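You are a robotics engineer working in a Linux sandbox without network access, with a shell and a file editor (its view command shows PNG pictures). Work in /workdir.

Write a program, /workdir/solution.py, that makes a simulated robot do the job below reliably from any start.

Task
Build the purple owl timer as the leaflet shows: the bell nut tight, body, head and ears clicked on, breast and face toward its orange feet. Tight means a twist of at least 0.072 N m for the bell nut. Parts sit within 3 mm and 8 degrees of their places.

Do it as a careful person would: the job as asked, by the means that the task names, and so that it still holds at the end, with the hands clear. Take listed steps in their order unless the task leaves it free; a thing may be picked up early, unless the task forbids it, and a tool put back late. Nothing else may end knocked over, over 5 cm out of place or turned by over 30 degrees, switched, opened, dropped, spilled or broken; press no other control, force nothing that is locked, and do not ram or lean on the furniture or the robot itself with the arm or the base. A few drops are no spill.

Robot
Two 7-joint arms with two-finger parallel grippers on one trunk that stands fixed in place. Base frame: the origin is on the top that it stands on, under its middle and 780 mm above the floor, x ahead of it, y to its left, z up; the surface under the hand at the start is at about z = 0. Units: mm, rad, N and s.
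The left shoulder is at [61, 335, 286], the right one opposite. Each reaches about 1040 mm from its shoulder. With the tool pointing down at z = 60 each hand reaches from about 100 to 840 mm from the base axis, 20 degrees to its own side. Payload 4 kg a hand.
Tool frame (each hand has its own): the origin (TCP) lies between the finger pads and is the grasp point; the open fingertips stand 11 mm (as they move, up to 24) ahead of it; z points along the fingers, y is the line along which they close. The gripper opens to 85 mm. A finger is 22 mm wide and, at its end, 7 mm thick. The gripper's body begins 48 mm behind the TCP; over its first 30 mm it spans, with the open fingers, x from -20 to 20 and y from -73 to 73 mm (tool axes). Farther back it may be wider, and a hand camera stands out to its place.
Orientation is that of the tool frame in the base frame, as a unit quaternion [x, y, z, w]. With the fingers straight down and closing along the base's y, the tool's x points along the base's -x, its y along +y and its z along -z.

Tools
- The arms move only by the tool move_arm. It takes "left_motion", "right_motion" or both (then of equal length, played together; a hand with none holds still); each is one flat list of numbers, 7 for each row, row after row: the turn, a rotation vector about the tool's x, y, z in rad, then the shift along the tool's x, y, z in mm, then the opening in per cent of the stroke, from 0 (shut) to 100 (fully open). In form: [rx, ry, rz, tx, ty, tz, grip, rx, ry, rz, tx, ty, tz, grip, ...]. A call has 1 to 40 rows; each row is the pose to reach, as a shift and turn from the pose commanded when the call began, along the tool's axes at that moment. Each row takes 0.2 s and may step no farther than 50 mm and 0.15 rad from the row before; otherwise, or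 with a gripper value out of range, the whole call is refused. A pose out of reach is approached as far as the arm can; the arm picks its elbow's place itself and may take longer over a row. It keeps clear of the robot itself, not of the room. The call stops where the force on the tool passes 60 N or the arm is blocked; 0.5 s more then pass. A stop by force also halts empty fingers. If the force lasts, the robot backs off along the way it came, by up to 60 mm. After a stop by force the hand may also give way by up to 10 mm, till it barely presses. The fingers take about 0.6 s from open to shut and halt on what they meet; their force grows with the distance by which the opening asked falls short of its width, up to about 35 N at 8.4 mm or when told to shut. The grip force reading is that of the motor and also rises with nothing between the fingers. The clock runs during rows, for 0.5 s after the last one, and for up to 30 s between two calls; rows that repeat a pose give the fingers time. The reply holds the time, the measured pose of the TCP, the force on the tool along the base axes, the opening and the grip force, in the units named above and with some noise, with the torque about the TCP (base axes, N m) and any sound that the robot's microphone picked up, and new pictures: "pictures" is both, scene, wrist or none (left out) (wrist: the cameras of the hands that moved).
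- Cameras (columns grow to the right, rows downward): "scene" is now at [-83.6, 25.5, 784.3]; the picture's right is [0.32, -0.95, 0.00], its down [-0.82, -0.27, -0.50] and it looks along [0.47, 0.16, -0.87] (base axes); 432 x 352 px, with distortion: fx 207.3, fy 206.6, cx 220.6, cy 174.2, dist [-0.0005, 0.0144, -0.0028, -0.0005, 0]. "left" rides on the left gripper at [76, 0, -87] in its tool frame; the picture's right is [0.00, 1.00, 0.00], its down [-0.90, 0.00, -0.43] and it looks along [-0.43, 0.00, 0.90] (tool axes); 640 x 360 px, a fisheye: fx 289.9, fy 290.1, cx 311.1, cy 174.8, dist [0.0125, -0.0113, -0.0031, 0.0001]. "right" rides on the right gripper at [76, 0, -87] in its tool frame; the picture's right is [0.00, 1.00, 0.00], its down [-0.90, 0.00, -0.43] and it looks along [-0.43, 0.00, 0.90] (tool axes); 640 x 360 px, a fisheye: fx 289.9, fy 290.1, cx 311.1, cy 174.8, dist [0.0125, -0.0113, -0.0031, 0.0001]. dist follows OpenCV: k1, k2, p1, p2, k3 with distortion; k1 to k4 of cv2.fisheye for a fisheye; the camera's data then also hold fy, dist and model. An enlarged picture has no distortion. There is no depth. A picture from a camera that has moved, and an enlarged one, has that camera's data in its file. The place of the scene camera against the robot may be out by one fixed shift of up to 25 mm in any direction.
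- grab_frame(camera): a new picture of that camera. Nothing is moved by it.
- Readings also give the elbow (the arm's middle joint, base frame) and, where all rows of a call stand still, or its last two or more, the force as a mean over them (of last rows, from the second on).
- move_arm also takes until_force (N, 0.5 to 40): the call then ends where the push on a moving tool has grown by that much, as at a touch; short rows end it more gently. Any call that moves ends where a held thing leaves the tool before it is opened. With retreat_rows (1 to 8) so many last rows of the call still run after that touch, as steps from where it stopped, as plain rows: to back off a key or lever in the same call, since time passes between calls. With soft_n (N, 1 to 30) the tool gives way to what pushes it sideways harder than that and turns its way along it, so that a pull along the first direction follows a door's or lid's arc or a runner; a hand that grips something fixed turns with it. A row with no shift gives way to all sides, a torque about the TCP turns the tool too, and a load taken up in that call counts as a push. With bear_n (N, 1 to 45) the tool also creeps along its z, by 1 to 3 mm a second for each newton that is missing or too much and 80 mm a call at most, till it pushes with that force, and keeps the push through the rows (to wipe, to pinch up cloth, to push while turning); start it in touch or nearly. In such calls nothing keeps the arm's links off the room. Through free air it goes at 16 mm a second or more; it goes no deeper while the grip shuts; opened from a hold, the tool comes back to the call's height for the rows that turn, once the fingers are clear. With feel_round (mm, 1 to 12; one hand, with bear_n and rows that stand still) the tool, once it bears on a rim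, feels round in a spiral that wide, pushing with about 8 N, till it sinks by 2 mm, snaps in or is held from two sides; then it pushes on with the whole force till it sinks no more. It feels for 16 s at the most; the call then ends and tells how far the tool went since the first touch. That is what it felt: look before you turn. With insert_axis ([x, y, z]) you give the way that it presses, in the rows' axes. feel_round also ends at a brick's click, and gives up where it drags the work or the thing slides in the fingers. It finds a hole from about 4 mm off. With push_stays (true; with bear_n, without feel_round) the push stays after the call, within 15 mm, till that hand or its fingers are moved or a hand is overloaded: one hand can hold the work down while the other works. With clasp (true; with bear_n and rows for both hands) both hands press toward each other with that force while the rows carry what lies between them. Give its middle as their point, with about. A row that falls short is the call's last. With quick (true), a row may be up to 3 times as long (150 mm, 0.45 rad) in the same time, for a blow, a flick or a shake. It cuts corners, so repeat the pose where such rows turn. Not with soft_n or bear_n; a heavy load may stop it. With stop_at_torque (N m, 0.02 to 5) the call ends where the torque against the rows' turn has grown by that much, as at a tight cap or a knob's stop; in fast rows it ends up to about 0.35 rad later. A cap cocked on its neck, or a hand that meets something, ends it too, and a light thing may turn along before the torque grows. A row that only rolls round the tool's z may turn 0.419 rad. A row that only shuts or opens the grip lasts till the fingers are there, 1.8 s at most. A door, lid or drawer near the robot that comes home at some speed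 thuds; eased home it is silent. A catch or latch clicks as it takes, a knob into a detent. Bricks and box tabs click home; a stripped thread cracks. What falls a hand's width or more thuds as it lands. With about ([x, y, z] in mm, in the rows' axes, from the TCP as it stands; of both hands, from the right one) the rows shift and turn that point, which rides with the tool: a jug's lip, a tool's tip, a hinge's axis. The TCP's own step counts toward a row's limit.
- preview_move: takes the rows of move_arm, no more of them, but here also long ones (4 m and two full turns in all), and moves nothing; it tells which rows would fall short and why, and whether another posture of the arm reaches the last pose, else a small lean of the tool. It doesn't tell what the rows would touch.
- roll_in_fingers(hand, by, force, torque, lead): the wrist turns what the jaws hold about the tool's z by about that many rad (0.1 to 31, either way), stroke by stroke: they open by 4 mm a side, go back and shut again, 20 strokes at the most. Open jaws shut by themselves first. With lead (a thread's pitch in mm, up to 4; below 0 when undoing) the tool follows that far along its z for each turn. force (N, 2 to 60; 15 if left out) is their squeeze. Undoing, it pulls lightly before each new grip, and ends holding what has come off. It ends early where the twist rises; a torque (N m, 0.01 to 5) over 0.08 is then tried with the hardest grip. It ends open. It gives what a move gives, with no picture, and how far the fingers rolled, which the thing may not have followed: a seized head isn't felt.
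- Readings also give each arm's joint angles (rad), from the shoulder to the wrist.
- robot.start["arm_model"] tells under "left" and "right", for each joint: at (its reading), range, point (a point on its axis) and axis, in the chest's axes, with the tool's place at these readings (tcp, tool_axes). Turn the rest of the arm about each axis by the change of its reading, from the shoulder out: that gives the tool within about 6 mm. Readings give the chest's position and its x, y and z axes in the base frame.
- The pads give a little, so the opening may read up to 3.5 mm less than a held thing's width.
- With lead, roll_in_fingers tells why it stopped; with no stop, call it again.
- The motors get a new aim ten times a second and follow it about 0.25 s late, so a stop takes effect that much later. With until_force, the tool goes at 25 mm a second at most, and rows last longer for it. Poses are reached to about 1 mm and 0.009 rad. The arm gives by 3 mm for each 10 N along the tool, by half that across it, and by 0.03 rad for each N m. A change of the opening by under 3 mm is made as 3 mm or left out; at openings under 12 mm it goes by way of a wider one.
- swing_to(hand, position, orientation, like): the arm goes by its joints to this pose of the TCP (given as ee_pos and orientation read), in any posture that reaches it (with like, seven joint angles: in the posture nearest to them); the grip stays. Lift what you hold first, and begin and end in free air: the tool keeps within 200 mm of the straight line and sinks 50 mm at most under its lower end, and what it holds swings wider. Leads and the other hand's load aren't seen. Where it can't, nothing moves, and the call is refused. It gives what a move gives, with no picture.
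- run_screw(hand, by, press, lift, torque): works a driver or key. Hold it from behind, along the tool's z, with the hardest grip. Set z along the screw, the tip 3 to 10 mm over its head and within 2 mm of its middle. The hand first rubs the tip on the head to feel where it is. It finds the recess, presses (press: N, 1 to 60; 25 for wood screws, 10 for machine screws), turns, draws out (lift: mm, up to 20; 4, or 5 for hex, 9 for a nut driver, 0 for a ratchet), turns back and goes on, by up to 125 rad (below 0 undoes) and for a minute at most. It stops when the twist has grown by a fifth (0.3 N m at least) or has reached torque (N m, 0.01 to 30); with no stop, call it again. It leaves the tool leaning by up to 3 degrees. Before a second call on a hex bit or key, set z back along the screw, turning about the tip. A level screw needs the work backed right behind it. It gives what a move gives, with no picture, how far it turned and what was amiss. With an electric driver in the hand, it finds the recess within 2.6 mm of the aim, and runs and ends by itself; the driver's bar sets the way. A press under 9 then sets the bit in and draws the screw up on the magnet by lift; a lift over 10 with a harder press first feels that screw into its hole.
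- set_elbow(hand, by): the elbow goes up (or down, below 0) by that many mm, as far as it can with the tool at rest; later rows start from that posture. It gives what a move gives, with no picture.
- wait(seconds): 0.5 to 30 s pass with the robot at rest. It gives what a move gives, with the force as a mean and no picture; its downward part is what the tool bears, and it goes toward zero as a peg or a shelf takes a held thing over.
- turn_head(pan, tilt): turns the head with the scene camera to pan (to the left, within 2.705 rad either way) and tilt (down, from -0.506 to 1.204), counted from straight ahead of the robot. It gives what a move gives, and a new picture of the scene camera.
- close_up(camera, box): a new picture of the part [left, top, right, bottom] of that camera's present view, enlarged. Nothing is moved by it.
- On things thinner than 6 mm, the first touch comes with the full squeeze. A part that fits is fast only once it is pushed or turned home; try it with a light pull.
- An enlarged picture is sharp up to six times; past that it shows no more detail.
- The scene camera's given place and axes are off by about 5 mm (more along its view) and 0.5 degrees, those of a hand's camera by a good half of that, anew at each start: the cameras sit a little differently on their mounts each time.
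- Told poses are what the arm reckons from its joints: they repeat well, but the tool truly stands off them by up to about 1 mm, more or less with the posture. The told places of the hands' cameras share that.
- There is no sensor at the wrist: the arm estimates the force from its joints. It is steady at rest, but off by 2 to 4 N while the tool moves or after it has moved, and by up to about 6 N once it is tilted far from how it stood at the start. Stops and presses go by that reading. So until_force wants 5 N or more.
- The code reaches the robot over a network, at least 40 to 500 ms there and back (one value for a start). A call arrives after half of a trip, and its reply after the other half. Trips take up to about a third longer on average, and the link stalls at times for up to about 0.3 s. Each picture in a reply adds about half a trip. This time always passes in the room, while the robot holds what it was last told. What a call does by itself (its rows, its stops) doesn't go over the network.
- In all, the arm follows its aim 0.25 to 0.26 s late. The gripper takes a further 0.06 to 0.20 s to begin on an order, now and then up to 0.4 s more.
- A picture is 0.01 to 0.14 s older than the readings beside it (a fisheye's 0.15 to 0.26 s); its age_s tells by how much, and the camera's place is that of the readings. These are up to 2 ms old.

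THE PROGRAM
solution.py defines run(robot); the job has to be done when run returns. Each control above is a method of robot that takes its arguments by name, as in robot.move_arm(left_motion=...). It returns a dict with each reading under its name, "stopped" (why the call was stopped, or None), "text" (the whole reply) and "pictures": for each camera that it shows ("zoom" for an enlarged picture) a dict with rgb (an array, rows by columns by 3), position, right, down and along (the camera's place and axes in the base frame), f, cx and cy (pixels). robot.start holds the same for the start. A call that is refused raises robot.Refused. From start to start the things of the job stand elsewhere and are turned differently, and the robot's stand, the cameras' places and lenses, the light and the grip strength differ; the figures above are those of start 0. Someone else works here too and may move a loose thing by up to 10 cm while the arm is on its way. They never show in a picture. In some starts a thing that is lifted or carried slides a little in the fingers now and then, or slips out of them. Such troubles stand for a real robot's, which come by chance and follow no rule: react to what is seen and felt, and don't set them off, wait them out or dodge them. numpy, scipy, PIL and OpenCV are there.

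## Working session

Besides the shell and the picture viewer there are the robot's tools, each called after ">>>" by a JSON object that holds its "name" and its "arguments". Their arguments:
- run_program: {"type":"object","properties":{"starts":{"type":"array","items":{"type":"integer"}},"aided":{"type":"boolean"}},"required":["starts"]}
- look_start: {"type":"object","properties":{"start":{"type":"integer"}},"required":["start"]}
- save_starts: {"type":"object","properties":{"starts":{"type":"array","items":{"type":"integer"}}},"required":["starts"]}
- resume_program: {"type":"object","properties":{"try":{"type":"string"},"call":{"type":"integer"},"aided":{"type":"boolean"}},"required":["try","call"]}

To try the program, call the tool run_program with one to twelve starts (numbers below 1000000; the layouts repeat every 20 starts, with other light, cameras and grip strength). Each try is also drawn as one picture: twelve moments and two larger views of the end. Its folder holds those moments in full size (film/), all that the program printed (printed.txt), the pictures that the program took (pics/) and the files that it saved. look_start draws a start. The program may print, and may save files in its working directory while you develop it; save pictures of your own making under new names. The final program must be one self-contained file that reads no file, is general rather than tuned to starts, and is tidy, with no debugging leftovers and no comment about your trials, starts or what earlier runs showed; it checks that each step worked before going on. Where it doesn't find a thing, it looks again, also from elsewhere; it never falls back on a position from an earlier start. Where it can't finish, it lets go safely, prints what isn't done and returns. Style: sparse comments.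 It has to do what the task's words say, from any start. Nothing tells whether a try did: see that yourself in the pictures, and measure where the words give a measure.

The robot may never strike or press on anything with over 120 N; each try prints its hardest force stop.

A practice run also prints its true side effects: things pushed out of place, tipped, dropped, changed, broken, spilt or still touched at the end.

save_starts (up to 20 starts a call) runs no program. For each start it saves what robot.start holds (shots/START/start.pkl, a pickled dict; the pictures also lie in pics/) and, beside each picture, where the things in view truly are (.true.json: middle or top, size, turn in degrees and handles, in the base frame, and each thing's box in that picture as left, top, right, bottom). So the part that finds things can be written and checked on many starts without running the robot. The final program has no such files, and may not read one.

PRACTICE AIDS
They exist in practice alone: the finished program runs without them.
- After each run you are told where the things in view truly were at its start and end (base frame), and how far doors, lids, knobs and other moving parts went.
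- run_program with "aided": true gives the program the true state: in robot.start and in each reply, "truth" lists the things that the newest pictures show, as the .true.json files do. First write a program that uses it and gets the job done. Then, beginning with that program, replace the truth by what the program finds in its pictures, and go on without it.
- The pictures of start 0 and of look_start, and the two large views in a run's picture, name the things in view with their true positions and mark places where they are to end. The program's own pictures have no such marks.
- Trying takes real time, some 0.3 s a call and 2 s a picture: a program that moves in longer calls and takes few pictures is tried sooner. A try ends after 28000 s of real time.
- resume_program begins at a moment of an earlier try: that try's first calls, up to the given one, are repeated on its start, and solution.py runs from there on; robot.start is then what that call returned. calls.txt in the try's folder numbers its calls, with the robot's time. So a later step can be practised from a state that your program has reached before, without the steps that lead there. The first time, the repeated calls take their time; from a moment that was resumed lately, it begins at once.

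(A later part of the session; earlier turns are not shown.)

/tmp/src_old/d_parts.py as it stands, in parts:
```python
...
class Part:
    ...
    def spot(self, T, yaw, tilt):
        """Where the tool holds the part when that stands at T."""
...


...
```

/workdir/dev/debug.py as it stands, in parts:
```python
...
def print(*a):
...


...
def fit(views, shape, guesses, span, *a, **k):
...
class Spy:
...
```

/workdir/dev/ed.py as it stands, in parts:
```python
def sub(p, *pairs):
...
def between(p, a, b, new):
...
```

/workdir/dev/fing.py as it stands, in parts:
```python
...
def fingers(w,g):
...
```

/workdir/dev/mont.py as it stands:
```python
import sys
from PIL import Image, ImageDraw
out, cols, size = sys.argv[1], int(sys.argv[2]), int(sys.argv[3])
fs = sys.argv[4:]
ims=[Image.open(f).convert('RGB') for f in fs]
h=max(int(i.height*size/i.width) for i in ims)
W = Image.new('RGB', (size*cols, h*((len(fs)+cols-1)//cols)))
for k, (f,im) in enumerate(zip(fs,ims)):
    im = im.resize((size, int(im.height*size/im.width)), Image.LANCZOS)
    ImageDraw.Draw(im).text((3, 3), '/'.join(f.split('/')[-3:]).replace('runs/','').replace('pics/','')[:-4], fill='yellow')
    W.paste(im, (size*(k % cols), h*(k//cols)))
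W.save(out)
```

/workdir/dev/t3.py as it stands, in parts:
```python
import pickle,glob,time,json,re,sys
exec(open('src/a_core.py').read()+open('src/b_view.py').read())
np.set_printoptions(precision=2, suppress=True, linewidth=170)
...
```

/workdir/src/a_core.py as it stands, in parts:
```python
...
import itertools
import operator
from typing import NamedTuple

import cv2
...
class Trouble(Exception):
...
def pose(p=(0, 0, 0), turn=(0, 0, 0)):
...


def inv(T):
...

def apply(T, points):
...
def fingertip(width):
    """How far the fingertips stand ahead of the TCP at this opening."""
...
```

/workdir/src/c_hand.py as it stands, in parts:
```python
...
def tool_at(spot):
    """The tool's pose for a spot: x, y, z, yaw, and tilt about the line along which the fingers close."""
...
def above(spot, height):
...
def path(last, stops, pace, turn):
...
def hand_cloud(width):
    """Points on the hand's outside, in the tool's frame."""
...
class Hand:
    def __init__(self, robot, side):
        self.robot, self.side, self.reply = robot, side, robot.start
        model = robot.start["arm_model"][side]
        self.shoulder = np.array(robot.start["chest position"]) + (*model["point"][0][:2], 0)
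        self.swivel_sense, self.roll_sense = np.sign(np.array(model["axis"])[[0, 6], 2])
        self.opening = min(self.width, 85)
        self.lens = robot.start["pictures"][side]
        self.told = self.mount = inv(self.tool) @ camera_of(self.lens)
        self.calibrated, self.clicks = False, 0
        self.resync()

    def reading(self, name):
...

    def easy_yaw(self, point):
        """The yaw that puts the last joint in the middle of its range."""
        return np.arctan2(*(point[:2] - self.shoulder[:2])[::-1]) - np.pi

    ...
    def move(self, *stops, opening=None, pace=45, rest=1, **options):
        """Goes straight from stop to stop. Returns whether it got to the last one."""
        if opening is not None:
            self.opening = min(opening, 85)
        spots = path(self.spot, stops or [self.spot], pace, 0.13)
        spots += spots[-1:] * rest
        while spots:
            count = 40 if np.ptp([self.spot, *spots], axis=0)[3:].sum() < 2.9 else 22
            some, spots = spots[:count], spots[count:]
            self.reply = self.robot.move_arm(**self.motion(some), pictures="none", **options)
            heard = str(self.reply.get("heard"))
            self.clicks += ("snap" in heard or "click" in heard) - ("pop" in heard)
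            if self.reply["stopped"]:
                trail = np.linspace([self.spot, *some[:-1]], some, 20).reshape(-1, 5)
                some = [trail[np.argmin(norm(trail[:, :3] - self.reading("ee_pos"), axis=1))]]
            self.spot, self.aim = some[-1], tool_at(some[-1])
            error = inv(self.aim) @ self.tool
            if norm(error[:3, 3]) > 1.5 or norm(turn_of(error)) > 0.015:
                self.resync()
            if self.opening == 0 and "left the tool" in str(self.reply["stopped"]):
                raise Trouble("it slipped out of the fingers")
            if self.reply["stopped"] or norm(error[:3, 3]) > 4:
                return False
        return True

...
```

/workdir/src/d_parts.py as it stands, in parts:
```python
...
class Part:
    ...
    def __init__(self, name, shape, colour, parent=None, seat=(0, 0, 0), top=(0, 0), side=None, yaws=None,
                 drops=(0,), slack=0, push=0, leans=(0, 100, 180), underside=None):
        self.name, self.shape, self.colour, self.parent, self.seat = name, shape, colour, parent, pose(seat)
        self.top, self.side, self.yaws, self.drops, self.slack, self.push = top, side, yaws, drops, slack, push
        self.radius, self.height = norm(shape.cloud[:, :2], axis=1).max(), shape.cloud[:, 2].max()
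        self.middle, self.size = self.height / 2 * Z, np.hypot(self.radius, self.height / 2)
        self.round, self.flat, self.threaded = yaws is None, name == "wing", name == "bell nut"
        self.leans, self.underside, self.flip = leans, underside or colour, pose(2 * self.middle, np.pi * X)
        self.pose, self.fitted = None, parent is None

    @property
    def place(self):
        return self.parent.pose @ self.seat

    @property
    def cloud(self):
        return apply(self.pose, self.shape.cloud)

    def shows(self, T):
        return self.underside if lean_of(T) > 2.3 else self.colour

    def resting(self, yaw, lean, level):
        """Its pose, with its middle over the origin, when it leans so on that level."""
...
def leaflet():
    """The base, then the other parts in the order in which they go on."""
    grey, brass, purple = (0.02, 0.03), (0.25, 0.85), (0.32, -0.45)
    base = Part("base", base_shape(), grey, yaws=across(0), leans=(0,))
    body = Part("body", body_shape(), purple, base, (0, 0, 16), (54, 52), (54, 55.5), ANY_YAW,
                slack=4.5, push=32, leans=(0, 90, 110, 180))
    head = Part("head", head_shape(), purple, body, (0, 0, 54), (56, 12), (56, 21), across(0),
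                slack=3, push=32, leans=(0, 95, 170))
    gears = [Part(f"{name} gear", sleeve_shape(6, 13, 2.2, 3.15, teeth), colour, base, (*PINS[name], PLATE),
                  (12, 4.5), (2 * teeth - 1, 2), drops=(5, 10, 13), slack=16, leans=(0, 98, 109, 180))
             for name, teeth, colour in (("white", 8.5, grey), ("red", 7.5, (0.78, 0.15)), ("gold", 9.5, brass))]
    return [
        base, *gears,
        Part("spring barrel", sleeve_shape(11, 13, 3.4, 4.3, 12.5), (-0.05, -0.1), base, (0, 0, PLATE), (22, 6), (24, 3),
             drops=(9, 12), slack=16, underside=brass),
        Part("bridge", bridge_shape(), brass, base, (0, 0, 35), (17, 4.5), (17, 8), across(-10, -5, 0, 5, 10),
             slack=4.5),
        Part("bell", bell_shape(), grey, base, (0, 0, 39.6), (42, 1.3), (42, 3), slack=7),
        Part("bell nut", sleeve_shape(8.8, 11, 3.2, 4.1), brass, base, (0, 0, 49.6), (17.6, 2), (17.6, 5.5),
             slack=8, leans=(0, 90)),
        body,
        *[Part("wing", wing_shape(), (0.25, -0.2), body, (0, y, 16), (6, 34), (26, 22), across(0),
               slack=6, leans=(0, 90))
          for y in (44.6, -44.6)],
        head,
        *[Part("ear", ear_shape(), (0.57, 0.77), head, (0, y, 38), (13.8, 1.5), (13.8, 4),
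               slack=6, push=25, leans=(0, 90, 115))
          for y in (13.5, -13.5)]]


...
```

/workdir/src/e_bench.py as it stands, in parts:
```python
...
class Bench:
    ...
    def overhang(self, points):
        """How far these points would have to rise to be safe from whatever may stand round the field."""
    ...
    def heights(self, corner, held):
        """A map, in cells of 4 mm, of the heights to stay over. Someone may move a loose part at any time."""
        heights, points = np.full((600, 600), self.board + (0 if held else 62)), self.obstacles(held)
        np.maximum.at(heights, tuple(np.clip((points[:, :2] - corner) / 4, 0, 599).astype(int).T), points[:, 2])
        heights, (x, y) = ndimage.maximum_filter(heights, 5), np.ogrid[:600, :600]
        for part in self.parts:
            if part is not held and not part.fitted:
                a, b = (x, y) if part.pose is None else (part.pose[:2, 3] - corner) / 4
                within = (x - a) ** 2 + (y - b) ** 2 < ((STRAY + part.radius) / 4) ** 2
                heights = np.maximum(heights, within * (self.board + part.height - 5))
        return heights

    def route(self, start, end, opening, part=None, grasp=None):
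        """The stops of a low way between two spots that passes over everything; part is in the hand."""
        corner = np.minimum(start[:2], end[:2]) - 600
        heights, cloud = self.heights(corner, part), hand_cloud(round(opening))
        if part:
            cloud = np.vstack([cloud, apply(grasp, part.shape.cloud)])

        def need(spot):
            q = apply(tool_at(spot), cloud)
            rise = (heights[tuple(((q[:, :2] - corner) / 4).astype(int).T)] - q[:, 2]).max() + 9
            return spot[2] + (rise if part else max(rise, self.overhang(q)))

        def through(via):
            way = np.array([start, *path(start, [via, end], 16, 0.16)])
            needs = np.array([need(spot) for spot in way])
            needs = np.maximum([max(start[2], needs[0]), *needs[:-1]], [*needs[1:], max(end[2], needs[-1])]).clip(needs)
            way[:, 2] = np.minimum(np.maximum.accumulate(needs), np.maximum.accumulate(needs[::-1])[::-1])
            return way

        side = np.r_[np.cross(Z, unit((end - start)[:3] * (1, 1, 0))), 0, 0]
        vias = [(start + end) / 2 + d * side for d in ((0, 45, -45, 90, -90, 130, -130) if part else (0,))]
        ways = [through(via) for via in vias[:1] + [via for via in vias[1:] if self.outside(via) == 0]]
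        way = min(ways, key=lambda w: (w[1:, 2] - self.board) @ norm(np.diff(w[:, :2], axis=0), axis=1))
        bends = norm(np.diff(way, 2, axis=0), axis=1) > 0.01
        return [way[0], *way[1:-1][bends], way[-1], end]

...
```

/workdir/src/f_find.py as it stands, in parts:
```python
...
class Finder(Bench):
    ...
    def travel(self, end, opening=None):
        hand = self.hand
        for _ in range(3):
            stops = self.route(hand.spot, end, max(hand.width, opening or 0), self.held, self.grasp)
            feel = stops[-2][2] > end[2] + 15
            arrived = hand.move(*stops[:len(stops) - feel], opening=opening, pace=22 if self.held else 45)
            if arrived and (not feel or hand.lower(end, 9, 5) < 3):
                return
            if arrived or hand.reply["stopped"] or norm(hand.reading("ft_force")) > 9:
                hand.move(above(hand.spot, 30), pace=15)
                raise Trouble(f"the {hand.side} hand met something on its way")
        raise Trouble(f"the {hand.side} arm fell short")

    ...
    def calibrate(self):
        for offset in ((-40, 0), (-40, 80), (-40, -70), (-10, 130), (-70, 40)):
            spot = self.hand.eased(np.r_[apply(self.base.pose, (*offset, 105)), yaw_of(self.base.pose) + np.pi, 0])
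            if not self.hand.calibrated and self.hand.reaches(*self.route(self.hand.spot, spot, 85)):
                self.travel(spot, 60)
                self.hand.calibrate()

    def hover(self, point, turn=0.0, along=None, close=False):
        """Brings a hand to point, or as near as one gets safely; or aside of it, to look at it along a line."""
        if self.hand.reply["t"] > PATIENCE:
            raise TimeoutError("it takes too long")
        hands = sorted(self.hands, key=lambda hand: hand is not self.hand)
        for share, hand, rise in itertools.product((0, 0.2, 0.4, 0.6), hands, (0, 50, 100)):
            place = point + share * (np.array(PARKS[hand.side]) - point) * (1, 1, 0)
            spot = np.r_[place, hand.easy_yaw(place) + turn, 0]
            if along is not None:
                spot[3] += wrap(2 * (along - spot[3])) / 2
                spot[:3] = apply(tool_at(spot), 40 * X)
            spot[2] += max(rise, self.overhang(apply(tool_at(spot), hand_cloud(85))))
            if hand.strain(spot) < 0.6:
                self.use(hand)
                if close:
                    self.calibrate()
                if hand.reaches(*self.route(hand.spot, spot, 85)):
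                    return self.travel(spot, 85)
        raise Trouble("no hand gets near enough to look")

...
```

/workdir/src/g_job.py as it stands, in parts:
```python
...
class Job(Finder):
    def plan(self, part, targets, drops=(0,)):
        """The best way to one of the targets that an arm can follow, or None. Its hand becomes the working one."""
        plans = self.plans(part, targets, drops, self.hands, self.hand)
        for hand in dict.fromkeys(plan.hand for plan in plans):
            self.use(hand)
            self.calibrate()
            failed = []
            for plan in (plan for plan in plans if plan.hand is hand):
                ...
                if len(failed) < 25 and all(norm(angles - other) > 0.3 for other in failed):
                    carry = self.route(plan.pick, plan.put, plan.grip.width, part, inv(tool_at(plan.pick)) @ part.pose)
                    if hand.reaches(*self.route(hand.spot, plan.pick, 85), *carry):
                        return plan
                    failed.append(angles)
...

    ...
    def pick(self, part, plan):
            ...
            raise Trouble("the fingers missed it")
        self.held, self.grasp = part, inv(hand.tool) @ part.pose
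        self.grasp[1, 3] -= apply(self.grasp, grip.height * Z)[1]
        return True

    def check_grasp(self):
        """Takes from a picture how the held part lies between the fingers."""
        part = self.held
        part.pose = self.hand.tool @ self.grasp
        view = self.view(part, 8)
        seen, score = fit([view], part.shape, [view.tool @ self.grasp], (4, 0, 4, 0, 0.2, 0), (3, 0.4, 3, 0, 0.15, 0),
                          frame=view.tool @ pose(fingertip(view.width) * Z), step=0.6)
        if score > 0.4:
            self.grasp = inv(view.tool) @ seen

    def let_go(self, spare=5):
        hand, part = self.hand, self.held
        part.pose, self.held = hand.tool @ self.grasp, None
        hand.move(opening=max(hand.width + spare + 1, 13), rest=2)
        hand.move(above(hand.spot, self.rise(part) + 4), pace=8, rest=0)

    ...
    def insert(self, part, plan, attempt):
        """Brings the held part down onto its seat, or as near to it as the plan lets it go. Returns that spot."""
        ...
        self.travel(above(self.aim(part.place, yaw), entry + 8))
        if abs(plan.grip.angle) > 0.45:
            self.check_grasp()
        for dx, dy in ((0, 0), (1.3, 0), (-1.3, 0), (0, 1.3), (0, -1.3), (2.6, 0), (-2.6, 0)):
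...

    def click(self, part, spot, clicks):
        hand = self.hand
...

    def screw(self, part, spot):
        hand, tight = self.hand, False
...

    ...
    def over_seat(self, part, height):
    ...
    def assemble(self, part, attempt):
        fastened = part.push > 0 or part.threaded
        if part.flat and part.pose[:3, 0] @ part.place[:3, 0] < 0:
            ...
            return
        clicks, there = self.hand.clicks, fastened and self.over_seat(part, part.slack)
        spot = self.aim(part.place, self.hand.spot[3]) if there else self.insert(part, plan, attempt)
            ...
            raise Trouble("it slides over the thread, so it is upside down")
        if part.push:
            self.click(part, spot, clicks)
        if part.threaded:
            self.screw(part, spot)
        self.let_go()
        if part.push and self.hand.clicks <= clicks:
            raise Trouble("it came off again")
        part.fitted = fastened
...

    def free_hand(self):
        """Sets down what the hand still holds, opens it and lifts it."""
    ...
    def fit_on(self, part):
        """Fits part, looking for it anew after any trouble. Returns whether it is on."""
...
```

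```bash
cd /workdir && r=runs/023_start236; python dev/mont.py /tmp/m.png 3 520 $r/fit049.jpg $r/fit050.jpg $r/fit052.jpg $r/fit054.jpg $r/fit055.jpg $r/fit058.jpg; grep -E "^ +(25[5-9]|26[0-9]) " $r/log.txt | cut -c1-150; for r in runs/02[23]*; do grep -E "snap" $r/log.txt | sed -E 's/stopped in row ([0-9]+).*got/STOP \1/' | cut -c1-130; done | awk '{print}' | head -90
```

```text
    256 move_arm t=662.5 l [378.9, 175.1, 108.6] F [-2.3, 1.0, 1.2] w 70.1  
    257 move_arm t=665.1 l [378.9, 175.7, 68.5] F [-1.3, 0.6, 0.0] w 70.1  
    258 move_arm t=666.6 l [379.0, 175.7, 68.8] F [-1.5, 0.4, 1.9] w 56.0  
    259 move_arm t=670.1 l [303.0, 61.3, 164.6] F [-0.8, 0.4, 1.1] w 55.7  
    261 move_arm t=672.4 l [342.3, 61.4, 152.9] F [-0.8, -0.6, -0.6] w 55.7  
    262 move_arm t=673.5 l [342.2, 61.4, 152.8] F [-0.8, -0.6, -0.5] w 55.7  
    263 move_arm t=675.7 l [342.7, 61.5, 139.6] F [-0.1, 1.3, 5.3] w 55.7  
    264 move_arm t=678.9 l [343.7, 61.5, 133.4] F [-4.6, 6.1, 27.9] w 55.2 {'heard': 'snap'} 
    265 move_arm t=680.0 l [343.7, 61.5, 133.4] F [-3.0, 3.6, 14.6] w 55.2  
    266 move_arm t=681.9 l [343.5, 61.7, 133.5] F [-1.4, 1.8, 0.0] w 62.1  
    267 move_arm t=683.5 l [342.2, 61.8, 160.5] F [-2.2, 1.5, -0.3] w 62.1  
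    268 move_arm t=685.2 l [342.8, 61.9, 182.3] F [0.4, -0.2, -0.4] w 70.1  
    193 move_arm t=564.1 l [344.1, 62.3, 121.6] F [0.7, 0.6, 1.3] w 54.0 {'stopped': "STOP 13", 'heard': 'snap'} 
    252 move_arm t=656.5 l [343.6, 63.0, 137.7] F [-0.2, 1.5, 2.5] w 55.9 {'stopped': "STOP 12", 'heard': 'snap'} 
    270 move_arm t=689.2 l [344.5, 76.6, 169.9] F [0.2, 0.5, 2.9] w 13.9 {'stopped': "STOP 10", 'heard': 'snap'} 
    314 move_arm t=779.4 l [343.2, 49.6, 168.5] F [0.2, 1.2, 2.2] w 13.2 {'stopped': "STOP 11", 'heard': 'snap'} 
    192 move_arm t=551.5 l [345.6, 61.0, 121.6] F [-1.7, 6.6, 33.0] w 54.7 {'heard': 'snap'} 
    252 move_arm t=641.2 l [346.3, 61.9, 133.9] F [-2.0, 4.8, 29.7] w 56.2 {'heard': 'snap'} 
    271 move_arm t=673.7 l [344.6, 75.8, 169.0] F [0.9, 2.5, 1.3] w 14.0 {'stopped': "STOP 11", 'heard': 'snap'} 
    289 move_arm t=706.4 l [345.5, 47.6, 169.2] F [1.6, 0.6, -2.1] w 13.3 {'stopped': "STOP 12", 'heard': 'snap'} 
    218 move_arm t=657.7 l [395.9, 60.9, 121.0] F [-4.3, 4.4, 30.7] w 54.1 {'heard': 'snap'} 
    278 move_arm t=767.8 l [397.2, 61.7, 133.6] F [-5.9, 6.2, 27.8] w 55.9 {'heard': 'snap'} 
    296 move_arm t=804.9 l [395.4, 75.6, 168.8] F [-1.5, -0.4, 0.3] w 14.0 {'stopped': "STOP 12", 'heard': 'snap'} 
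    313 move_arm t=841.0 l [393.1, 48.1, 168.6] F [-0.4, 2.1, 0.6] w 13.1 {'stopped': "STOP 12", 'heard': 'snap'} 
    246 move_arm t=713.5 l [343.5, 60.7, 121.5] F [0.6, -3.5, 2.4] w 54.5 {'stopped': "STOP 13", 'heard': 'snap'} 
    304 move_arm t=811.1 l [344.1, 61.7, 134.3] F [-5.3, 5.5, 32.1] w 56.0 {'heard': 'snap'} 
    323 move_arm t=847.5 l [343.9, 75.5, 168.9] F [-0.8, -0.3, 4.1] w 14.0 {'stopped': "STOP 10", 'heard': 'snap'} 
    341 move_arm t=882.4 l [343.1, 48.0, 168.8] F [-0.1, -1.8, 2.4] w 13.6 {'stopped': "STOP 11", 'heard': 'snap'} 
    202 move_arm t=557.6 l [394.2, 111.9, 121.3] F [-6.0, 3.4, 34.2] w 54.5 {'heard': 'snap'} 
    262 move_arm t=648.4 l [394.2, 112.2, 133.9] F [-6.1, 4.2, 31.2] w 56.0 {'heard': 'snap'} 
    280 move_arm t=679.3 l [392.3, 126.3, 168.5] F [-0.3, 0.8, 1.7] w 13.9 {'stopped': "STOP 11", 'heard': 'snap'} 
    297 move_arm t=710.1 l [392.8, 98.5, 168.4] F [-0.4, 1.5, 0.7] w 13.3 {'stopped': "STOP 12", 'heard': 'snap'} 
    192 move_arm t=618.7 l [343.8, 61.7, 120.8] F [-3.9, 4.3, 35.2] w 54.3 {'heard': 'snap'} 
    252 move_arm t=729.3 l [343.7, 62.4, 133.5] F [-2.8, 4.6, 33.3] w 56.1 {'heard': 'snap'} 
    271 move_arm t=768.3 l [342.9, 76.2, 170.3] F [-1.2, -0.6, 1.4] w 14.1 {'stopped': "STOP 10", 'heard': 'snap'} 
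    288 move_arm t=803.8 l [343.3, 48.9, 168.5] F [0.5, -0.6, 1.5] w 13.2 {'stopped': "STOP 12", 'heard': 'snap'} 
    191 move_arm t=566.8 l [343.9, 61.3, 121.1] F [-2.4, 4.5, 32.8] w 54.4 {'heard': 'snap'} 
    250 move_arm t=660.0 l [345.4, 61.7, 134.1] F [-2.2, 5.7, 28.5] w 55.9 {'heard': 'snap'} 
    269 move_arm t=694.4 l [344.3, 75.6, 169.1] F [0.6, 1.5, 2.3] w 13.9 {'stopped': "STOP 12", 'heard': 'snap'} 
    286 move_arm t=725.9 l [343.9, 47.1, 169.1] F [-0.4, 0.4, 0.8] w 13.3 {'stopped': "STOP 12", 'heard': 'snap'} 
    193 move_arm t=594.2 l [345.6, 62.2, 121.4] F [-0.3, 1.5, 2.9] w 54.1 {'stopped': "STOP 13", 'heard': 'snap'} 
    252 move_arm t=697.4 l [348.2, 61.9, 133.1] F [-3.3, 1.9, 30.7] w 56.1 {'heard': 'snap'} 
    271 move_arm t=734.5 l [346.8, 75.6, 169.0] F [0.1, 2.6, 3.7] w 13.9 {'stopped': "STOP 11", 'heard': 'snap'} 
    289 move_arm t=769.9 l [345.0, 49.4, 168.6] F [0.5, -0.9, 3.0] w 13.6 {'stopped': "STOP 11", 'heard': 'snap'} 
    202 move_arm t=609.4 l [345.4, 60.4, 119.9] F [-6.4, 4.4, 34.2] w 54.3 {'heard': 'snap'} 
    263 move_arm t=714.8 l [349.0, 60.8, 131.0] F [-3.1, 4.2, 30.3] w 55.9 {'heard': 'snap'} 
    282 move_arm t=752.8 l [347.2, 74.8, 168.4] F [-1.4, 1.3, 1.3] w 13.5 {'stopped': "STOP 9", 'heard': 'snap'} 
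    301 move_arm t=790.6 l [345.0, 47.4, 168.1] F [-0.1, 1.6, 1.7] w 13.5 {'stopped': "STOP 11", 'heard': 'snap'} 
    220 move_arm t=595.3 l [344.9, 110.7, 121.3] F [-0.5, 0.1, 1.4] w 54.7 {'stopped': "STOP 13", 'heard': 'snap'} 
    281 move_arm t=690.5 l [344.1, 111.9, 137.1] F [-0.8, 0.3, 0.7] w 56.0 {'stopped': "STOP 11", 'heard': 'snap'} 
    300 move_arm t=724.3 l [343.9, 125.6, 170.1] F [-2.0, 0.1, 0.8] w 14.1 {'stopped': "STOP 9", 'heard': 'snap'} 
    319 move_arm t=758.5 l [344.6, 98.0, 170.6] F [-0.9, -0.5, 3.1] w 13.4 {'stopped': "STOP 10", 'heard': 'snap, pop'} 
    249 move_arm t=648.4 l [346.2, 161.4, 122.0] F [0.4, -4.0, 1.6] w 53.9 {'stopped': "STOP 12", 'heard': 'snap'} 
    309 move_arm t=740.3 l [348.5, 162.0, 134.1] F [-1.2, 3.1, 29.3] w 56.0 {'heard': 'snap'} 
    203 move_arm t=580.8 l [396.9, 60.2, 120.6] F [-5.1, 4.8, 30.9] w 54.4 {'heard': 'snap'} 
    264 move_arm t=677.4 l [398.2, 61.3, 133.4] F [-4.4, 5.0, 29.9] w 56.0 {'heard': 'snap'} 
    284 move_arm t=713.4 l [395.7, 74.6, 169.0] F [-0.4, 1.9, 4.0] w 14.1 {'stopped': "STOP 12", 'heard': 'snap'} 
    302 move_arm t=747.6 l [394.2, 48.1, 168.7] F [-0.5, 0.2, 2.6] w 13.1 {'stopped': "STOP 12", 'heard': 'snap'} 
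    235 move_arm t=636.2 l [394.5, 60.8, 120.8] F [-4.6, 4.7, 31.7] w 53.8 {'heard': 'snap'} 
    306 move_arm t=749.3 l [397.2, 62.0, 133.3] F [-3.6, 4.3, 29.4] w 56.2 {'heard': 'snap'} 
    325 move_arm t=784.4 l [395.0, 75.7, 168.0] F [-0.1, 0.6, 1.7] w 14.0 {'stopped': "STOP 11", 'heard': 'snap'} 
    343 move_arm t=818.7 l [392.8, 48.2, 167.9] F [-0.8, 1.8, 2.8] w 13.3 {'stopped': "STOP 13", 'heard': 'snap'} 
    204 move_arm t=601.0 l [345.7, 61.5, 120.3] F [-5.2, 4.8, 36.2] w 54.5 {'heard': 'snap'} 
    266 move_arm t=705.3 l [347.7, 61.5, 132.6] F [-3.1, 1.8, 29.7] w 56.0 {'heard': 'snap'} 
    316 move_arm t=807.2 l [346.3, 75.3, 168.6] F [-0.8, -0.2, -1.3] w 14.0 {'stopped': "STOP 13", 'heard': 'snap'} 
    335 move_arm t=843.5 l [343.8, 49.9, 168.6] F [-0.6, -0.5, -0.7] w 13.5 {'stopped': "STOP 10", 'heard': 'snap'} 
    202 move_arm t=610.6 l [344.5, 61.5, 121.5] F [-5.1, 3.9, 34.7] w 54.2 {'heard': 'snap'} 
    264 move_arm t=718.7 l [344.2, 62.3, 138.6] F [0.5, 1.4, 1.7] w 56.2 {'stopped': "STOP 13", 'heard': 'snap'} 
    282 move_arm t=756.2 l [344.0, 76.3, 168.8] F [1.6, 0.6, 0.1] w 14.0 {'stopped': "STOP 11", 'heard': 'snap'} 
    352 move_arm t=911.7 l [344.0, 48.1, 168.8] F [0.8, 0.7, 2.3] w 13.7 {'stopped': "STOP 11", 'heard': 'snap'} 
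    202 move_arm t=563.4 l [343.6, 62.0, 121.2] F [-1.4, -1.6, 2.2] w 54.4 {'stopped': "STOP 13", 'heard': 'snap'} 
    263 move_arm t=654.2 l [343.3, 62.1, 137.1] F [-0.8, 0.6, -0.8] w 56.0 {'stopped': "STOP 12", 'heard': 'snap'} 
    282 move_arm t=687.0 l [344.0, 75.6, 169.2] F [-0.9, 0.6, 1.2] w 14.0 {'stopped': "STOP 10", 'heard': 'snap'} 
    301 move_arm t=720.9 l [343.5, 48.8, 168.5] F [-1.6, 2.1, 0.2] w 13.6 {'stopped': "STOP 10", 'heard': 'snap'} 
    202 move_arm t=561.8 l [394.4, 111.8, 121.1] F [-5.1, 0.7, 31.6] w 54.3 {'heard': 'snap'} 
    263 move_arm t=655.5 l [393.1, 111.3, 136.0] F [-5.9, 5.9, 38.1] w 56.0 {'heard': 'snap'} 
    282 move_arm t=689.0 l [394.4, 125.3, 168.5] F [-1.9, 0.1, 0.6] w 14.0 {'stopped': "STOP 11", 'heard': 'snap'} 
    301 move_arm t=723.8 l [393.9, 97.1, 170.7] F [-0.8, -0.3, 0.8] w 13.2 {'stopped': "STOP 10", 'heard': 'snap'} 
    204 move_arm t=552.6 l [396.4, 160.4, 120.5] F [-6.5, 3.3, 36.5] w 54.3 {'heard': 'snap'} 
    266 move_arm t=646.5 l [399.2, 160.9, 133.0] F [-3.3, 2.6, 29.7] w 55.9 {'heard': 'snap'} 
    285 move_arm t=680.4 l [396.2, 174.5, 168.9] F [-0.5, 1.1, 3.5] w 14.0 {'stopped': "STOP 10", 'heard': 'snap'} 
    304 move_arm t=714.5 l [394.7, 147.4, 169.0] F [-0.7, -0.2, 0.9] w 13.5 {'stopped': "STOP 11", 'heard': 'snap'} 
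    202 move_arm t=580.1 l [344.1, 61.0, 120.4] F [-5.7, 4.0, 33.5] w 54.4 {'heard': 'snap'} 
    264 move_arm t=678.9 l [343.7, 61.5, 133.4] F [-4.6, 6.1, 27.9] w 55.2 {'heard': 'snap'} 
    288 move_arm t=720.6 l [341.4, 75.8, 168.3] F [-4.5, 3.6, 3.2] w 14.1 {'stopped': "STOP 10", 'heard': 'snap'} 
    315 move_arm t=766.8 l [344.2, 49.3, 168.3] F [-0.2, 0.5, 0.3] w 13.6 {'stopped': "STOP 11", 'heard': 'snap'} 
    202 move_arm t=584.8 l [344.4, 60.9, 121.0] F [-4.5, 6.2, 36.3] w 54.3 {'heard': 'snap'} 
    264 move_arm t=682.0 l [343.9, 61.7, 131.9] F [-2.9, 7.7, 33.2] w 55.9 {'heard': 'snap'} 
    283 move_arm t=717.4 l [343.5, 75.9, 169.0] F [-1.7, 2.3, 4.7] w 14.0 {'stopped': "STOP 11", 'heard': 'snap'} 
    302 move_arm t=751.6 l [343.2, 49.0, 168.6] F [0.2, 2.4, 1.8] w 13.5 {'stopped': "STOP 11", 'heard': 'snap'} 
```

View /tmp/m.png

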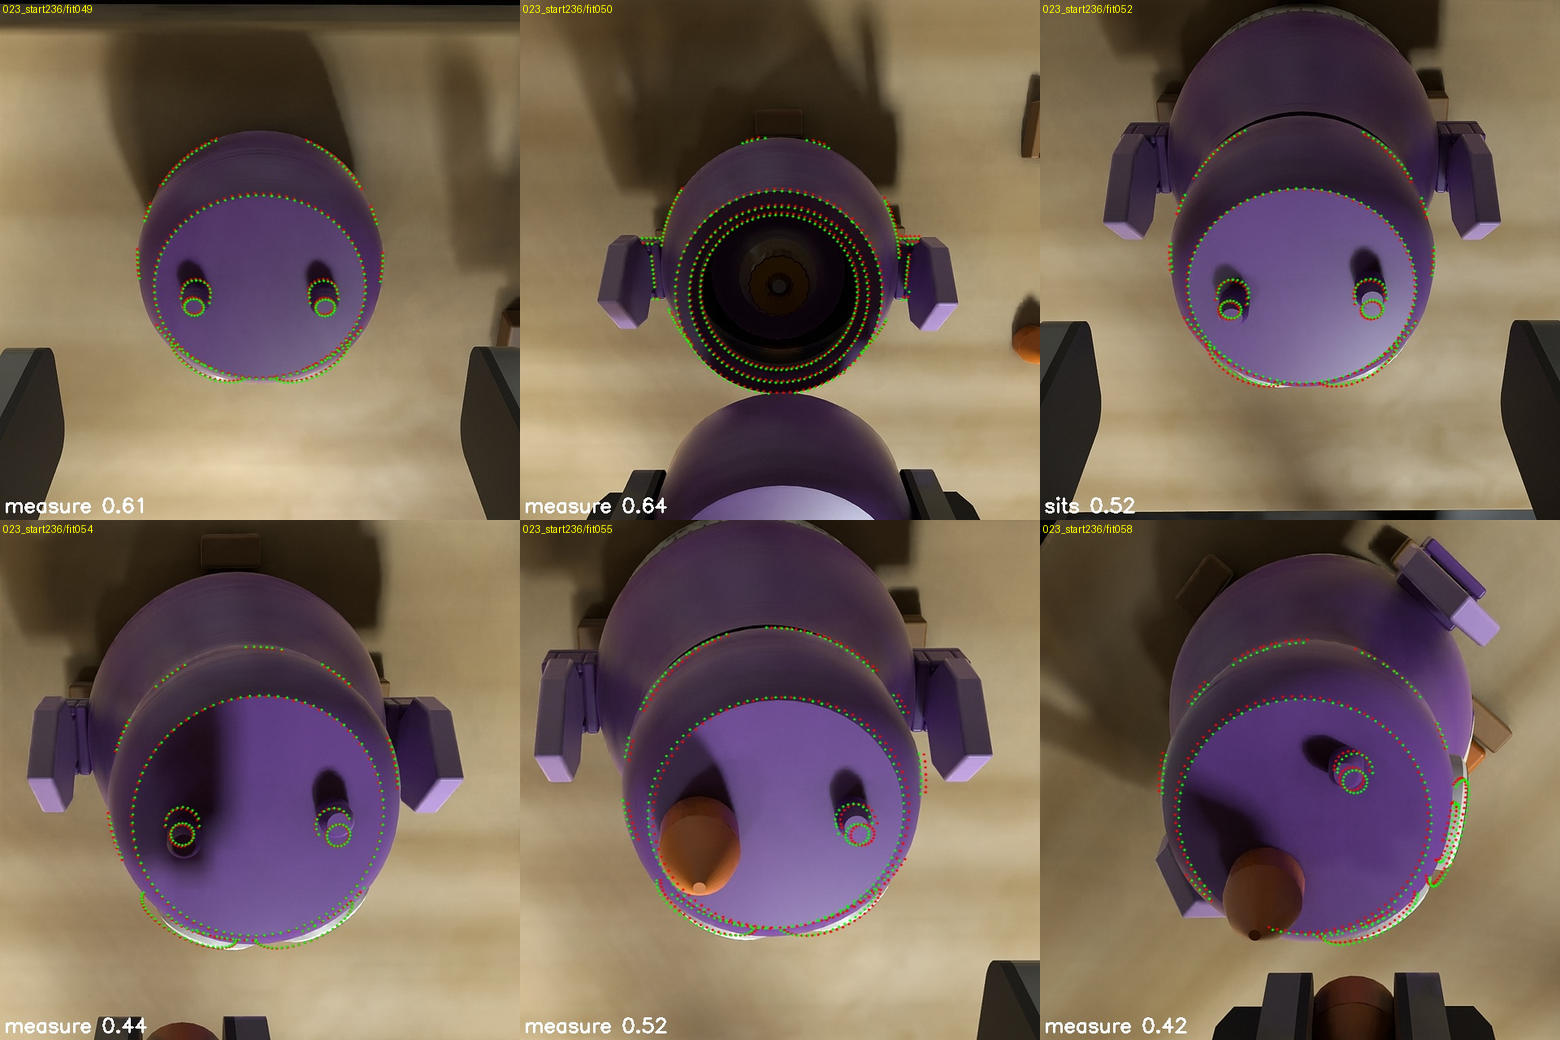

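```bash
cd /workdir && ls dev shots | head -60; cat dev/drops.py; grep -n "calibrate" runs/023_start236/log.txt; ls runs/023_start236/insp*; grep -E "^ +(19[0-9]|20[0-6]|24[3-9]|25[0-4]) " runs/023_start236/log.txt | cut -c1-130; grep -n "plan body" runs/023_start236/log.txt
```

```text
dev:
brief.sh
build.sh
cal0.py
cal1.py
cases.txt
debug.py
drop.sh
drops.py
ed.py
fing.py
fix006.pkl
flipped.py
g1.py
g2.py
geo.py
index.py
jig.py
lib0.py
load.py
log.sh
mont.py
mount.py
moved.py
pair.py
replay.py
slides.py
survey_only.py
t1.py
t10.py
t11.py
t12.py
t2.py
t3.py
t4.py
t5.py
t6.py
t7.py
t8.py
t9.py
v0.py

shots:
0
1
10
11
12
13
14
15
16
17
18
19
2
3
4
5
6


# ---- development only: lets parts fall on purpose to practise the recovery
_travel, _dropped, _fit_on = Job.travel, set(), Job.fit_on
_rng = np.random.default_rng()
ONLY = globals().get("ONLY")


def travel(self, end, opening=None):
    part, hand = self.held, self.hand
    if part and part not in _dropped and sys._getframe(1).f_code.co_name == "insert":
        _dropped.add(part)
        if _rng.random() < 0.75:
            way = path(hand.spot, self.route(hand.spot, end, hand.width, part, self.grasp), 22, 0.13)
            k = int(_rng.uniform(0.25, 1) * (len(way) - 1))
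            hand.move(*way[:max(k - 2, 1)], pace=23, rest=0)
            hand.move(*way[max(k - 2, 1):k + 2], opening=hand.width + 12, pace=23, rest=0)
            print(f"DROP {part.name} at row {k} of {len(way)}", way[k])
            raise Trouble("dropped on purpose")
    return _travel(self, end, opening)


def fit_on(self, part):
    ok = _fit_on(self, part)
    print("RESULT", part.name, ok)
    return ok or part.name not in ("body", "head")


Job.travel, Job.fit_on = travel, fit_on
17:      fit001 calibrate 0.83 [305.5  64.7 139.2] yaw -179.3 lean 179.7 moved [-0.4  0.2  3.6]
18:[34] calibrate left True [ 0.7  -1.51  2.91] [ 0.22 -0.23  0.16] (0.8s)
43:      fit004 calibrate 0.82 [306.8  62.2 144.3] yaw 179.8 lean 179.8 moved [0.6 0.8 3.1]
44:[47] calibrate right True [ 0.44 -0.52  3.04] [ 0.13  0.12 -0.16] (0.8s)
runs/023_start236/insp040.pkl
runs/023_start236/insp186.pkl
runs/023_start236/insp248.pkl
    191 move_arm t=557.9 l [374.2, 296.4, 138.5] F [-2.1, 1.7, 2.3] w 68.5  
    193 move_arm t=559.3 l [374.9, 296.4, 124.3] F [-2.2, 1.3, 0.6] w 68.5  
    194 move_arm t=561.0 l [374.5, 296.4, 108.7] F [-1.3, 1.1, 1.2] w 68.5  
    195 move_arm t=562.6 l [374.5, 296.4, 108.9] F [-2.2, 1.5, 0.9] w 54.1  
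    196 move_arm t=566.5 l [319.8, 102.8, 188.6] F [0.1, -0.2, 1.1] w 54.1  
    198 move_arm t=568.9 l [343.2, 62.1, 176.8] F [-0.2, 1.3, -0.3] w 54.1  
    199 move_arm t=570.0 l [343.2, 62.2, 176.9] F [-0.1, 1.2, -0.3] w 54.1  
    200 move_arm t=575.4 l [343.2, 62.2, 126.0] F [0.3, 0.3, 0.9] w 54.1 {'stopped': "stopped in row 23 (left hand): the force on 
    201 move_arm t=576.9 l [343.4, 62.0, 125.9] F [-0.7, 1.5, 7.5] w 54.1  
    202 move_arm t=580.1 l [344.1, 61.0, 120.4] F [-5.7, 4.0, 33.5] w 54.4 {'heard': 'snap'} 
    203 move_arm t=581.2 l [344.0, 61.0, 120.4] F [-0.9, -0.1, 16.0] w 54.4  
    204 move_arm t=582.9 l [343.1, 62.5, 114.0] F [0.2, -1.0, 0.5] w 60.5  
    205 move_arm t=584.1 l [342.8, 62.9, 130.8] F [-0.7, 0.1, -0.8] w 60.5  
    206 move_arm t=585.8 l [342.6, 62.2, 153.0] F [-2.3, -1.3, 0.6] w 70.4  
    244 move_arm t=645.5 l [379.4, 175.4, 155.2] F [-1.3, 1.4, 1.7] w 84.8  
    247 move_arm t=649.4 l [379.4, 175.8, 155.1] F [-1.7, -0.5, -0.5] w 84.8  
    250 move_arm t=656.2 l [419.6, 175.5, 175.6] F [-1.0, -0.9, -1.0] w 84.8  
    253 move_arm t=659.3 l [379.1, 175.7, 139.7] F [-0.2, 1.3, 1.0] w 70.1  
    254 move_arm t=661.0 l [379.2, 175.5, 123.0] F [-0.4, 0.8, 0.7] w 70.1  
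242:[190] plan body 2.2 left [374.34 296.76 108.47  -4.19   0.  ] [343.24  61.86 124.47  -4.2    0.  ] 0 (54, np.float64(56.0), np.float64(0.0), 0, 4) (1.0s)
```

```bash
cd /workdir && cp -r src /tmp/src_023 && cat > dev/resume.py <<'E'


# ---- development only: goes on from a saved inspection; STATE = (run folder, pkl name)
def run(robot):
    import re
    folder = "/workdir/runs/" + STATE[0]
    d = pickle.load(open(f"{folder}/{STATE[1]}", "rb"))
    start = pickle.load(open("/workdir/shots/0/start.pkl", "rb"))
    spy = Spy(robot)
    now = robot.wait(seconds=0.5)
    start.update({k: v for k, v in now.items() if k != "pictures"})
    start["pictures"] = {s: robot.grab_frame(camera=s)["pictures"][s] for s in ("left", "right")}
    spy.start = start
    job = Job(spy)
    for hand in job.hands:
        m = re.search(rf"calibrate {hand.side} True \[(.*?)\] \[(.*?)\]", open(folder + "/log.txt").read())
        if m:
            hand.mount = hand.told @ pose(np.array(m[1].split(), float), np.radians(np.array(m[2].split(), float)))
            hand.calibrated = True
    job.hand = min(job.hands, key=lambda h: h.spot[2])
    for p, T, f in zip(job.parts, d["poses"], d["fitted"]):
        p.pose, p.fitted = T, f
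    job.board, job.field, job.fixtures = d["board"], d["field"], d["fixtures"]
    globals().get("PREPARE", lambda job: None)(job)
    for part in job.parts[1:]:
        if not part.fitted and not job.fit_on(part):
            break
    job.free_hand()
    print("!", [p.name for p in job.parts if not p.fitted])
E
python - <<'E'
import sys; sys.path.insert(0,"dev")
from ed import *
sub("src/a_core.py", ("import operator\n", "import operator\nimport re\n"))
sub("src/c_hand.py",
 ("self.calibrated, self.clicks = False, 0", "self.calibrated, self.sounds = False, []"),
 ('''            heard = str(self.reply.get("heard"))
            self.clicks += ("snap" in heard or "click" in heard) - ("pop" in heard)
''', '''            self.sounds += re.findall("snap|click|pop", str(self.reply.get("heard")))
'''),
 ('''    def easy_yaw(self, point):''', '''    @property
    def load(self):
        return self.reading("ft_force")[2]

    def easy_yaw(self, point):'''))
sub("src/d_parts.py",
 ("drops=(0,), slack=0, push=0, leans", "drops=(0,), slack=0, snaps=False, leans"),
 ("self.top, self.side, self.yaws, self.drops, self.slack, self.push = top, side, yaws, drops, slack, push",
  "self.top, self.side, self.yaws, self.drops, self.slack, self.snaps = top, side, yaws, drops, slack, snaps"),
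 ("self.pose, self.fitted = None, parent is None", "self.pose, self.fitted, self.snapped = None, parent is None, False"),
 ("slack=4.5, push=32,", "slack=4.5, snaps=True,"), ("slack=3, push=32,", "slack=3, snaps=True,"), ("slack=6, push=25,", "slack=6, snaps=True,"))
sub("src/e_bench.py",
 ("self.board + (0 if held else 62)", "self.board + (0 if held else 48)"),
 ('''    def route(self, start, end, opening, part=None, grasp=None):
        """The stops of a low way between two spots that passes over everything; part is in the hand."""
        corner = np.minimum(start[:2], end[:2]) - 600
        heights, cloud = self.heights(corner, part), hand_cloud(round(opening))
        if part:
            cloud = np.vstack([cloud, apply(grasp, part.shape.cloud)])
''', '''    def route(self, start, end, part=None, grasp=None, width=None):
        """The stops of a low way between two spots that passes over everything; part is in the hand."""
        corner = np.minimum(start[:2], end[:2]) - 600
        heights = self.heights(corner, part)
        cloud = np.vstack([hand_cloud(round(width)), apply(grasp, part.shape.cloud)] if part else
                          [hand_cloud(opening) for opening in (15, 50, 85)])
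'''),
 ('''            rise = (heights[tuple(((q[:, :2] - corner) / 4).astype(int).T)] - q[:, 2]).max() + 9
            return spot[2] + (rise if part else max(rise, self.overhang(q)))
''', '''            rise = (heights[tuple(((q[:, :2] - corner) / 4).astype(int).T)] - q[:, 2]).max()
            return spot[2] + (rise + 10 if part else max(rise + 20, self.overhang(q)))
'''))
sub("src/f_find.py",
 ("self.route(hand.spot, end, max(hand.width, opening or 0), self.held, self.grasp)", "self.route(hand.spot, end, self.held, self.grasp, hand.width)"),
 ("self.route(self.hand.spot, spot, 85)", "self.route(self.hand.spot, spot)"),
 ("self.route(hand.spot, spot, 85)", "self.route(hand.spot, spot)"))
sub("src/g_job.py",
 ("self.route(plan.pick, plan.put, plan.grip.width, part, inv(tool_at(plan.pick)) @ part.pose)", "self.route(plan.pick, plan.put, part, inv(tool_at(plan.pick)) @ part.pose, plan.grip.width)"),
 ("self.route(hand.spot, plan.pick, 85)", "self.route(hand.spot, plan.pick)"),
 ("        self.held, self.grasp = part, inv(hand.tool) @ part.pose\n", "        self.held, self.grasp, hand.sounds = part, inv(hand.tool) @ part.pose, []\n"),
 ("        if abs(plan.grip.angle) > 0.45:\n", "        if abs(plan.grip.angle) > 0.45 or part.shape.pale is not None:\n"),
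 ("fastened = part.push > 0 or part.threaded", "fastened = part.snaps or part.threaded"),
 ("clicks, there = self.hand.clicks, fastened and self.over_seat(part, part.slack)", "there = fastened and self.over_seat(part, part.slack)"),
 ("        if part.push:\n            self.click(part, spot, clicks)\n", "        if part.snaps:\n            self.click(part)\n"),
 ("        if part.push and self.hand.clicks <= clicks:\n", "        if part.snaps and \"pop\" in self.hand.sounds:\n"))
between("src/g_job.py", "    def click(self", "    def screw(self", '''    def click(self, part):
        """Pushes harder step by step till the held part snaps in, then eases off."""
        hand = self.hand
        for _ in range(10):
            if hand.sounds[-1:] in ([], ["pop"]) and hand.load < 38:
                hand.move(above(hand.spot, -2), pace=1)
        for _ in range(3):
            if hand.load > 6:
                hand.move(above(hand.spot, 0.35 * (hand.load - 3)))
        part.snapped, hand.sounds = part.snapped or bool(set(hand.sounds) - {"pop"}), []
        if not part.snapped:
            raise Trouble("it does not click")

''')
between("src/g_job.py", "    def check_grasp(self", "    def let_go(self", '''    def check_grasp(self):
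        """Takes from a picture how the held part lies between the fingers."""
        part = self.held
        part.pose = self.hand.tool @ self.grasp
        view = self.view(part, 8)
        seen, score = fit([view], part.shape, [view.tool @ self.grasp], (4, 0, 4, 0, 0.2, 0), (3, 0.4, 3, 0, 0.15, 0),
                          frame=view.tool @ pose(fingertip(view.width) * Z), step=0.6)
        if part.shape.pale is not None:
            seen, score = fit([view], part.shape, [seen], (0, 0, 0, 0, 0, 0.25), (0.3, 0.3, 0.3, 0, 0, 0.2), frame=seen,
                              step=0.3)
        if score > 0.4:
            self.grasp = inv(view.tool) @ seen

''')
E
cat dev/ed.py; grep -n "click" src/*.py; sed -i 's/self.route(hand.spot, end, hand.width, part, self.grasp)/self.route(hand.spot, end, part, self.grasp, hand.width)/' dev/drops.py
echo 'STATE = ("023_start236", "insp186.pkl")' > /tmp/x.py; cat dev/resume.py >> /tmp/x.py; dev/build.sh debug /tmp/x.py
```

```text
def sub(p, *pairs):
    p='/workdir/'+p
    s=open(p).read()
    for a,b in pairs:
        assert s.count(a)==1,(p,a,s.count(a))
        s=s.replace(a,b)
    open(p,'w').write(s)
def between(p, a, b, new):
    p='/workdir/'+p
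    s=open(p).read()
    i=s.index(a); j=s.index(b,i) if b else len(s)
    open(p,'w').write(s[:i]+new+s[j:])
src/c_hand.py:137:            self.sounds += re.findall("snap|click|pop", str(self.reply.get("heard")))
src/g_job.py:124:    def click(self, part):
src/g_job.py:135:            raise Trouble("it does not click")
src/g_job.py:188:            self.click(part)
```

>>> {"name": "resume_program", "arguments": {"try": "023_start236", "call": 186, "aided": true}}

```text
start 236: the program ran to its end; ended at 788 s after 165 calls; force stops 0; side effects: none; picture: runs/024_start236/film.png
truly, at the start (base frame, mm): gold gear middle [195.0, 222.0, 43.0], turned -90.0 degrees; white gear middle [195.0, 277.0, 43.0], turned -90.0 degrees; red gear middle [195.0, 332.0, 43.0], turned -90.0 degrees; spring barrel middle [205.0, 12.0, 43.0], turned -90.0 degrees; gear bridge middle [215.0, -73.0, 42.0], turned -90.0 degrees; timer bell middle [275.0, 247.0, 41.0], turned -90.0 degrees; owl wing middle [385.0, -93.0, 59.0], turned -90.0 degrees; owl wing middle [385.0, -33.0, 59.0], turned -90.0 degrees; bell nut middle [275.0, 327.0, 42.0], turned -90.0 degrees; owl body middle [375.0, 297.0, 66.0], turned -90.0 degrees; owl head middle [376.0, 176.0, 58.0], turned -90.0 degrees; ear tuft middle [305.0, -43.0, 46.0], turned -90.0 degrees; ear tuft middle [305.0, -95.0, 46.0], turned -90.0 degrees; salt spout flap middle [471.0, -221.0, 137.0], turned to -0.0 degrees (shut 0.0, open 55.0); timer base middle [339.0, 62.0, 66.0], turned -90.0 degrees; owl leaflet middle [569.0, 86.0, 133.0], turned -83.0 degrees
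truly, at the end (base frame, mm): white gear middle [368.0, 62.0, 64.0], turned -116.0 degrees; owl wing middle [344.0, 106.0, 91.0], turned -91.0 degrees; owl wing middle [344.0, 17.0, 91.0], turned -91.0 degrees; owl body middle [344.0, 61.0, 82.0], turned -90.0 degrees; owl head middle [340.0, 61.0, 128.0], turned -91.0 degrees; ear tuft middle [344.0, 48.0, 154.0], turned -90.0 degrees; ear tuft middle [345.0, 75.0, 154.0], turned -91.0 degrees; pepper mill head middle [508.0, -490.0, 160.0], turned to 0.0 degrees (shut 0.0, open 360.0); salt spout flap middle [471.0, -221.0, 137.0], turned to -0.0 degrees (shut 0.0, open 55.0); butter wrapper middle [330.0, -461.0, 31.0], its own corners [[318.0, -440.0, 30.0], [309.0, -473.0, 31.0], [341.0, -482.0, 31.0], [350.0, -449.0, 30.0]], 100% lying open; tub lid middle [406.0, -294.0, 52.0], turned -104.0 degrees; small glass bowl middle [331.0, -459.0, 21.0], turned -90.0 degrees; butter piece middle [330.0, -463.0, 18.0]; small glass bowl middle [333.0, -369.0, 21.0], turned -90.0 degrees; pepper mill middle [508.0, -490.0, 67.0], turned -90.0 degrees; small glass bowl middle [420.0, -466.0, 21.0], turned -90.0 degrees
truly, parts that move: salt spout flap turns from 0 (shut) to 55 (open) degrees: -0 at the start, -0 to -0 on the way, -0 at the end; pepper mill head turns from 0 (shut) to 360 (open) degrees: 0 at the start, 0 to 0 on the way, 0 at the end
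! []
```

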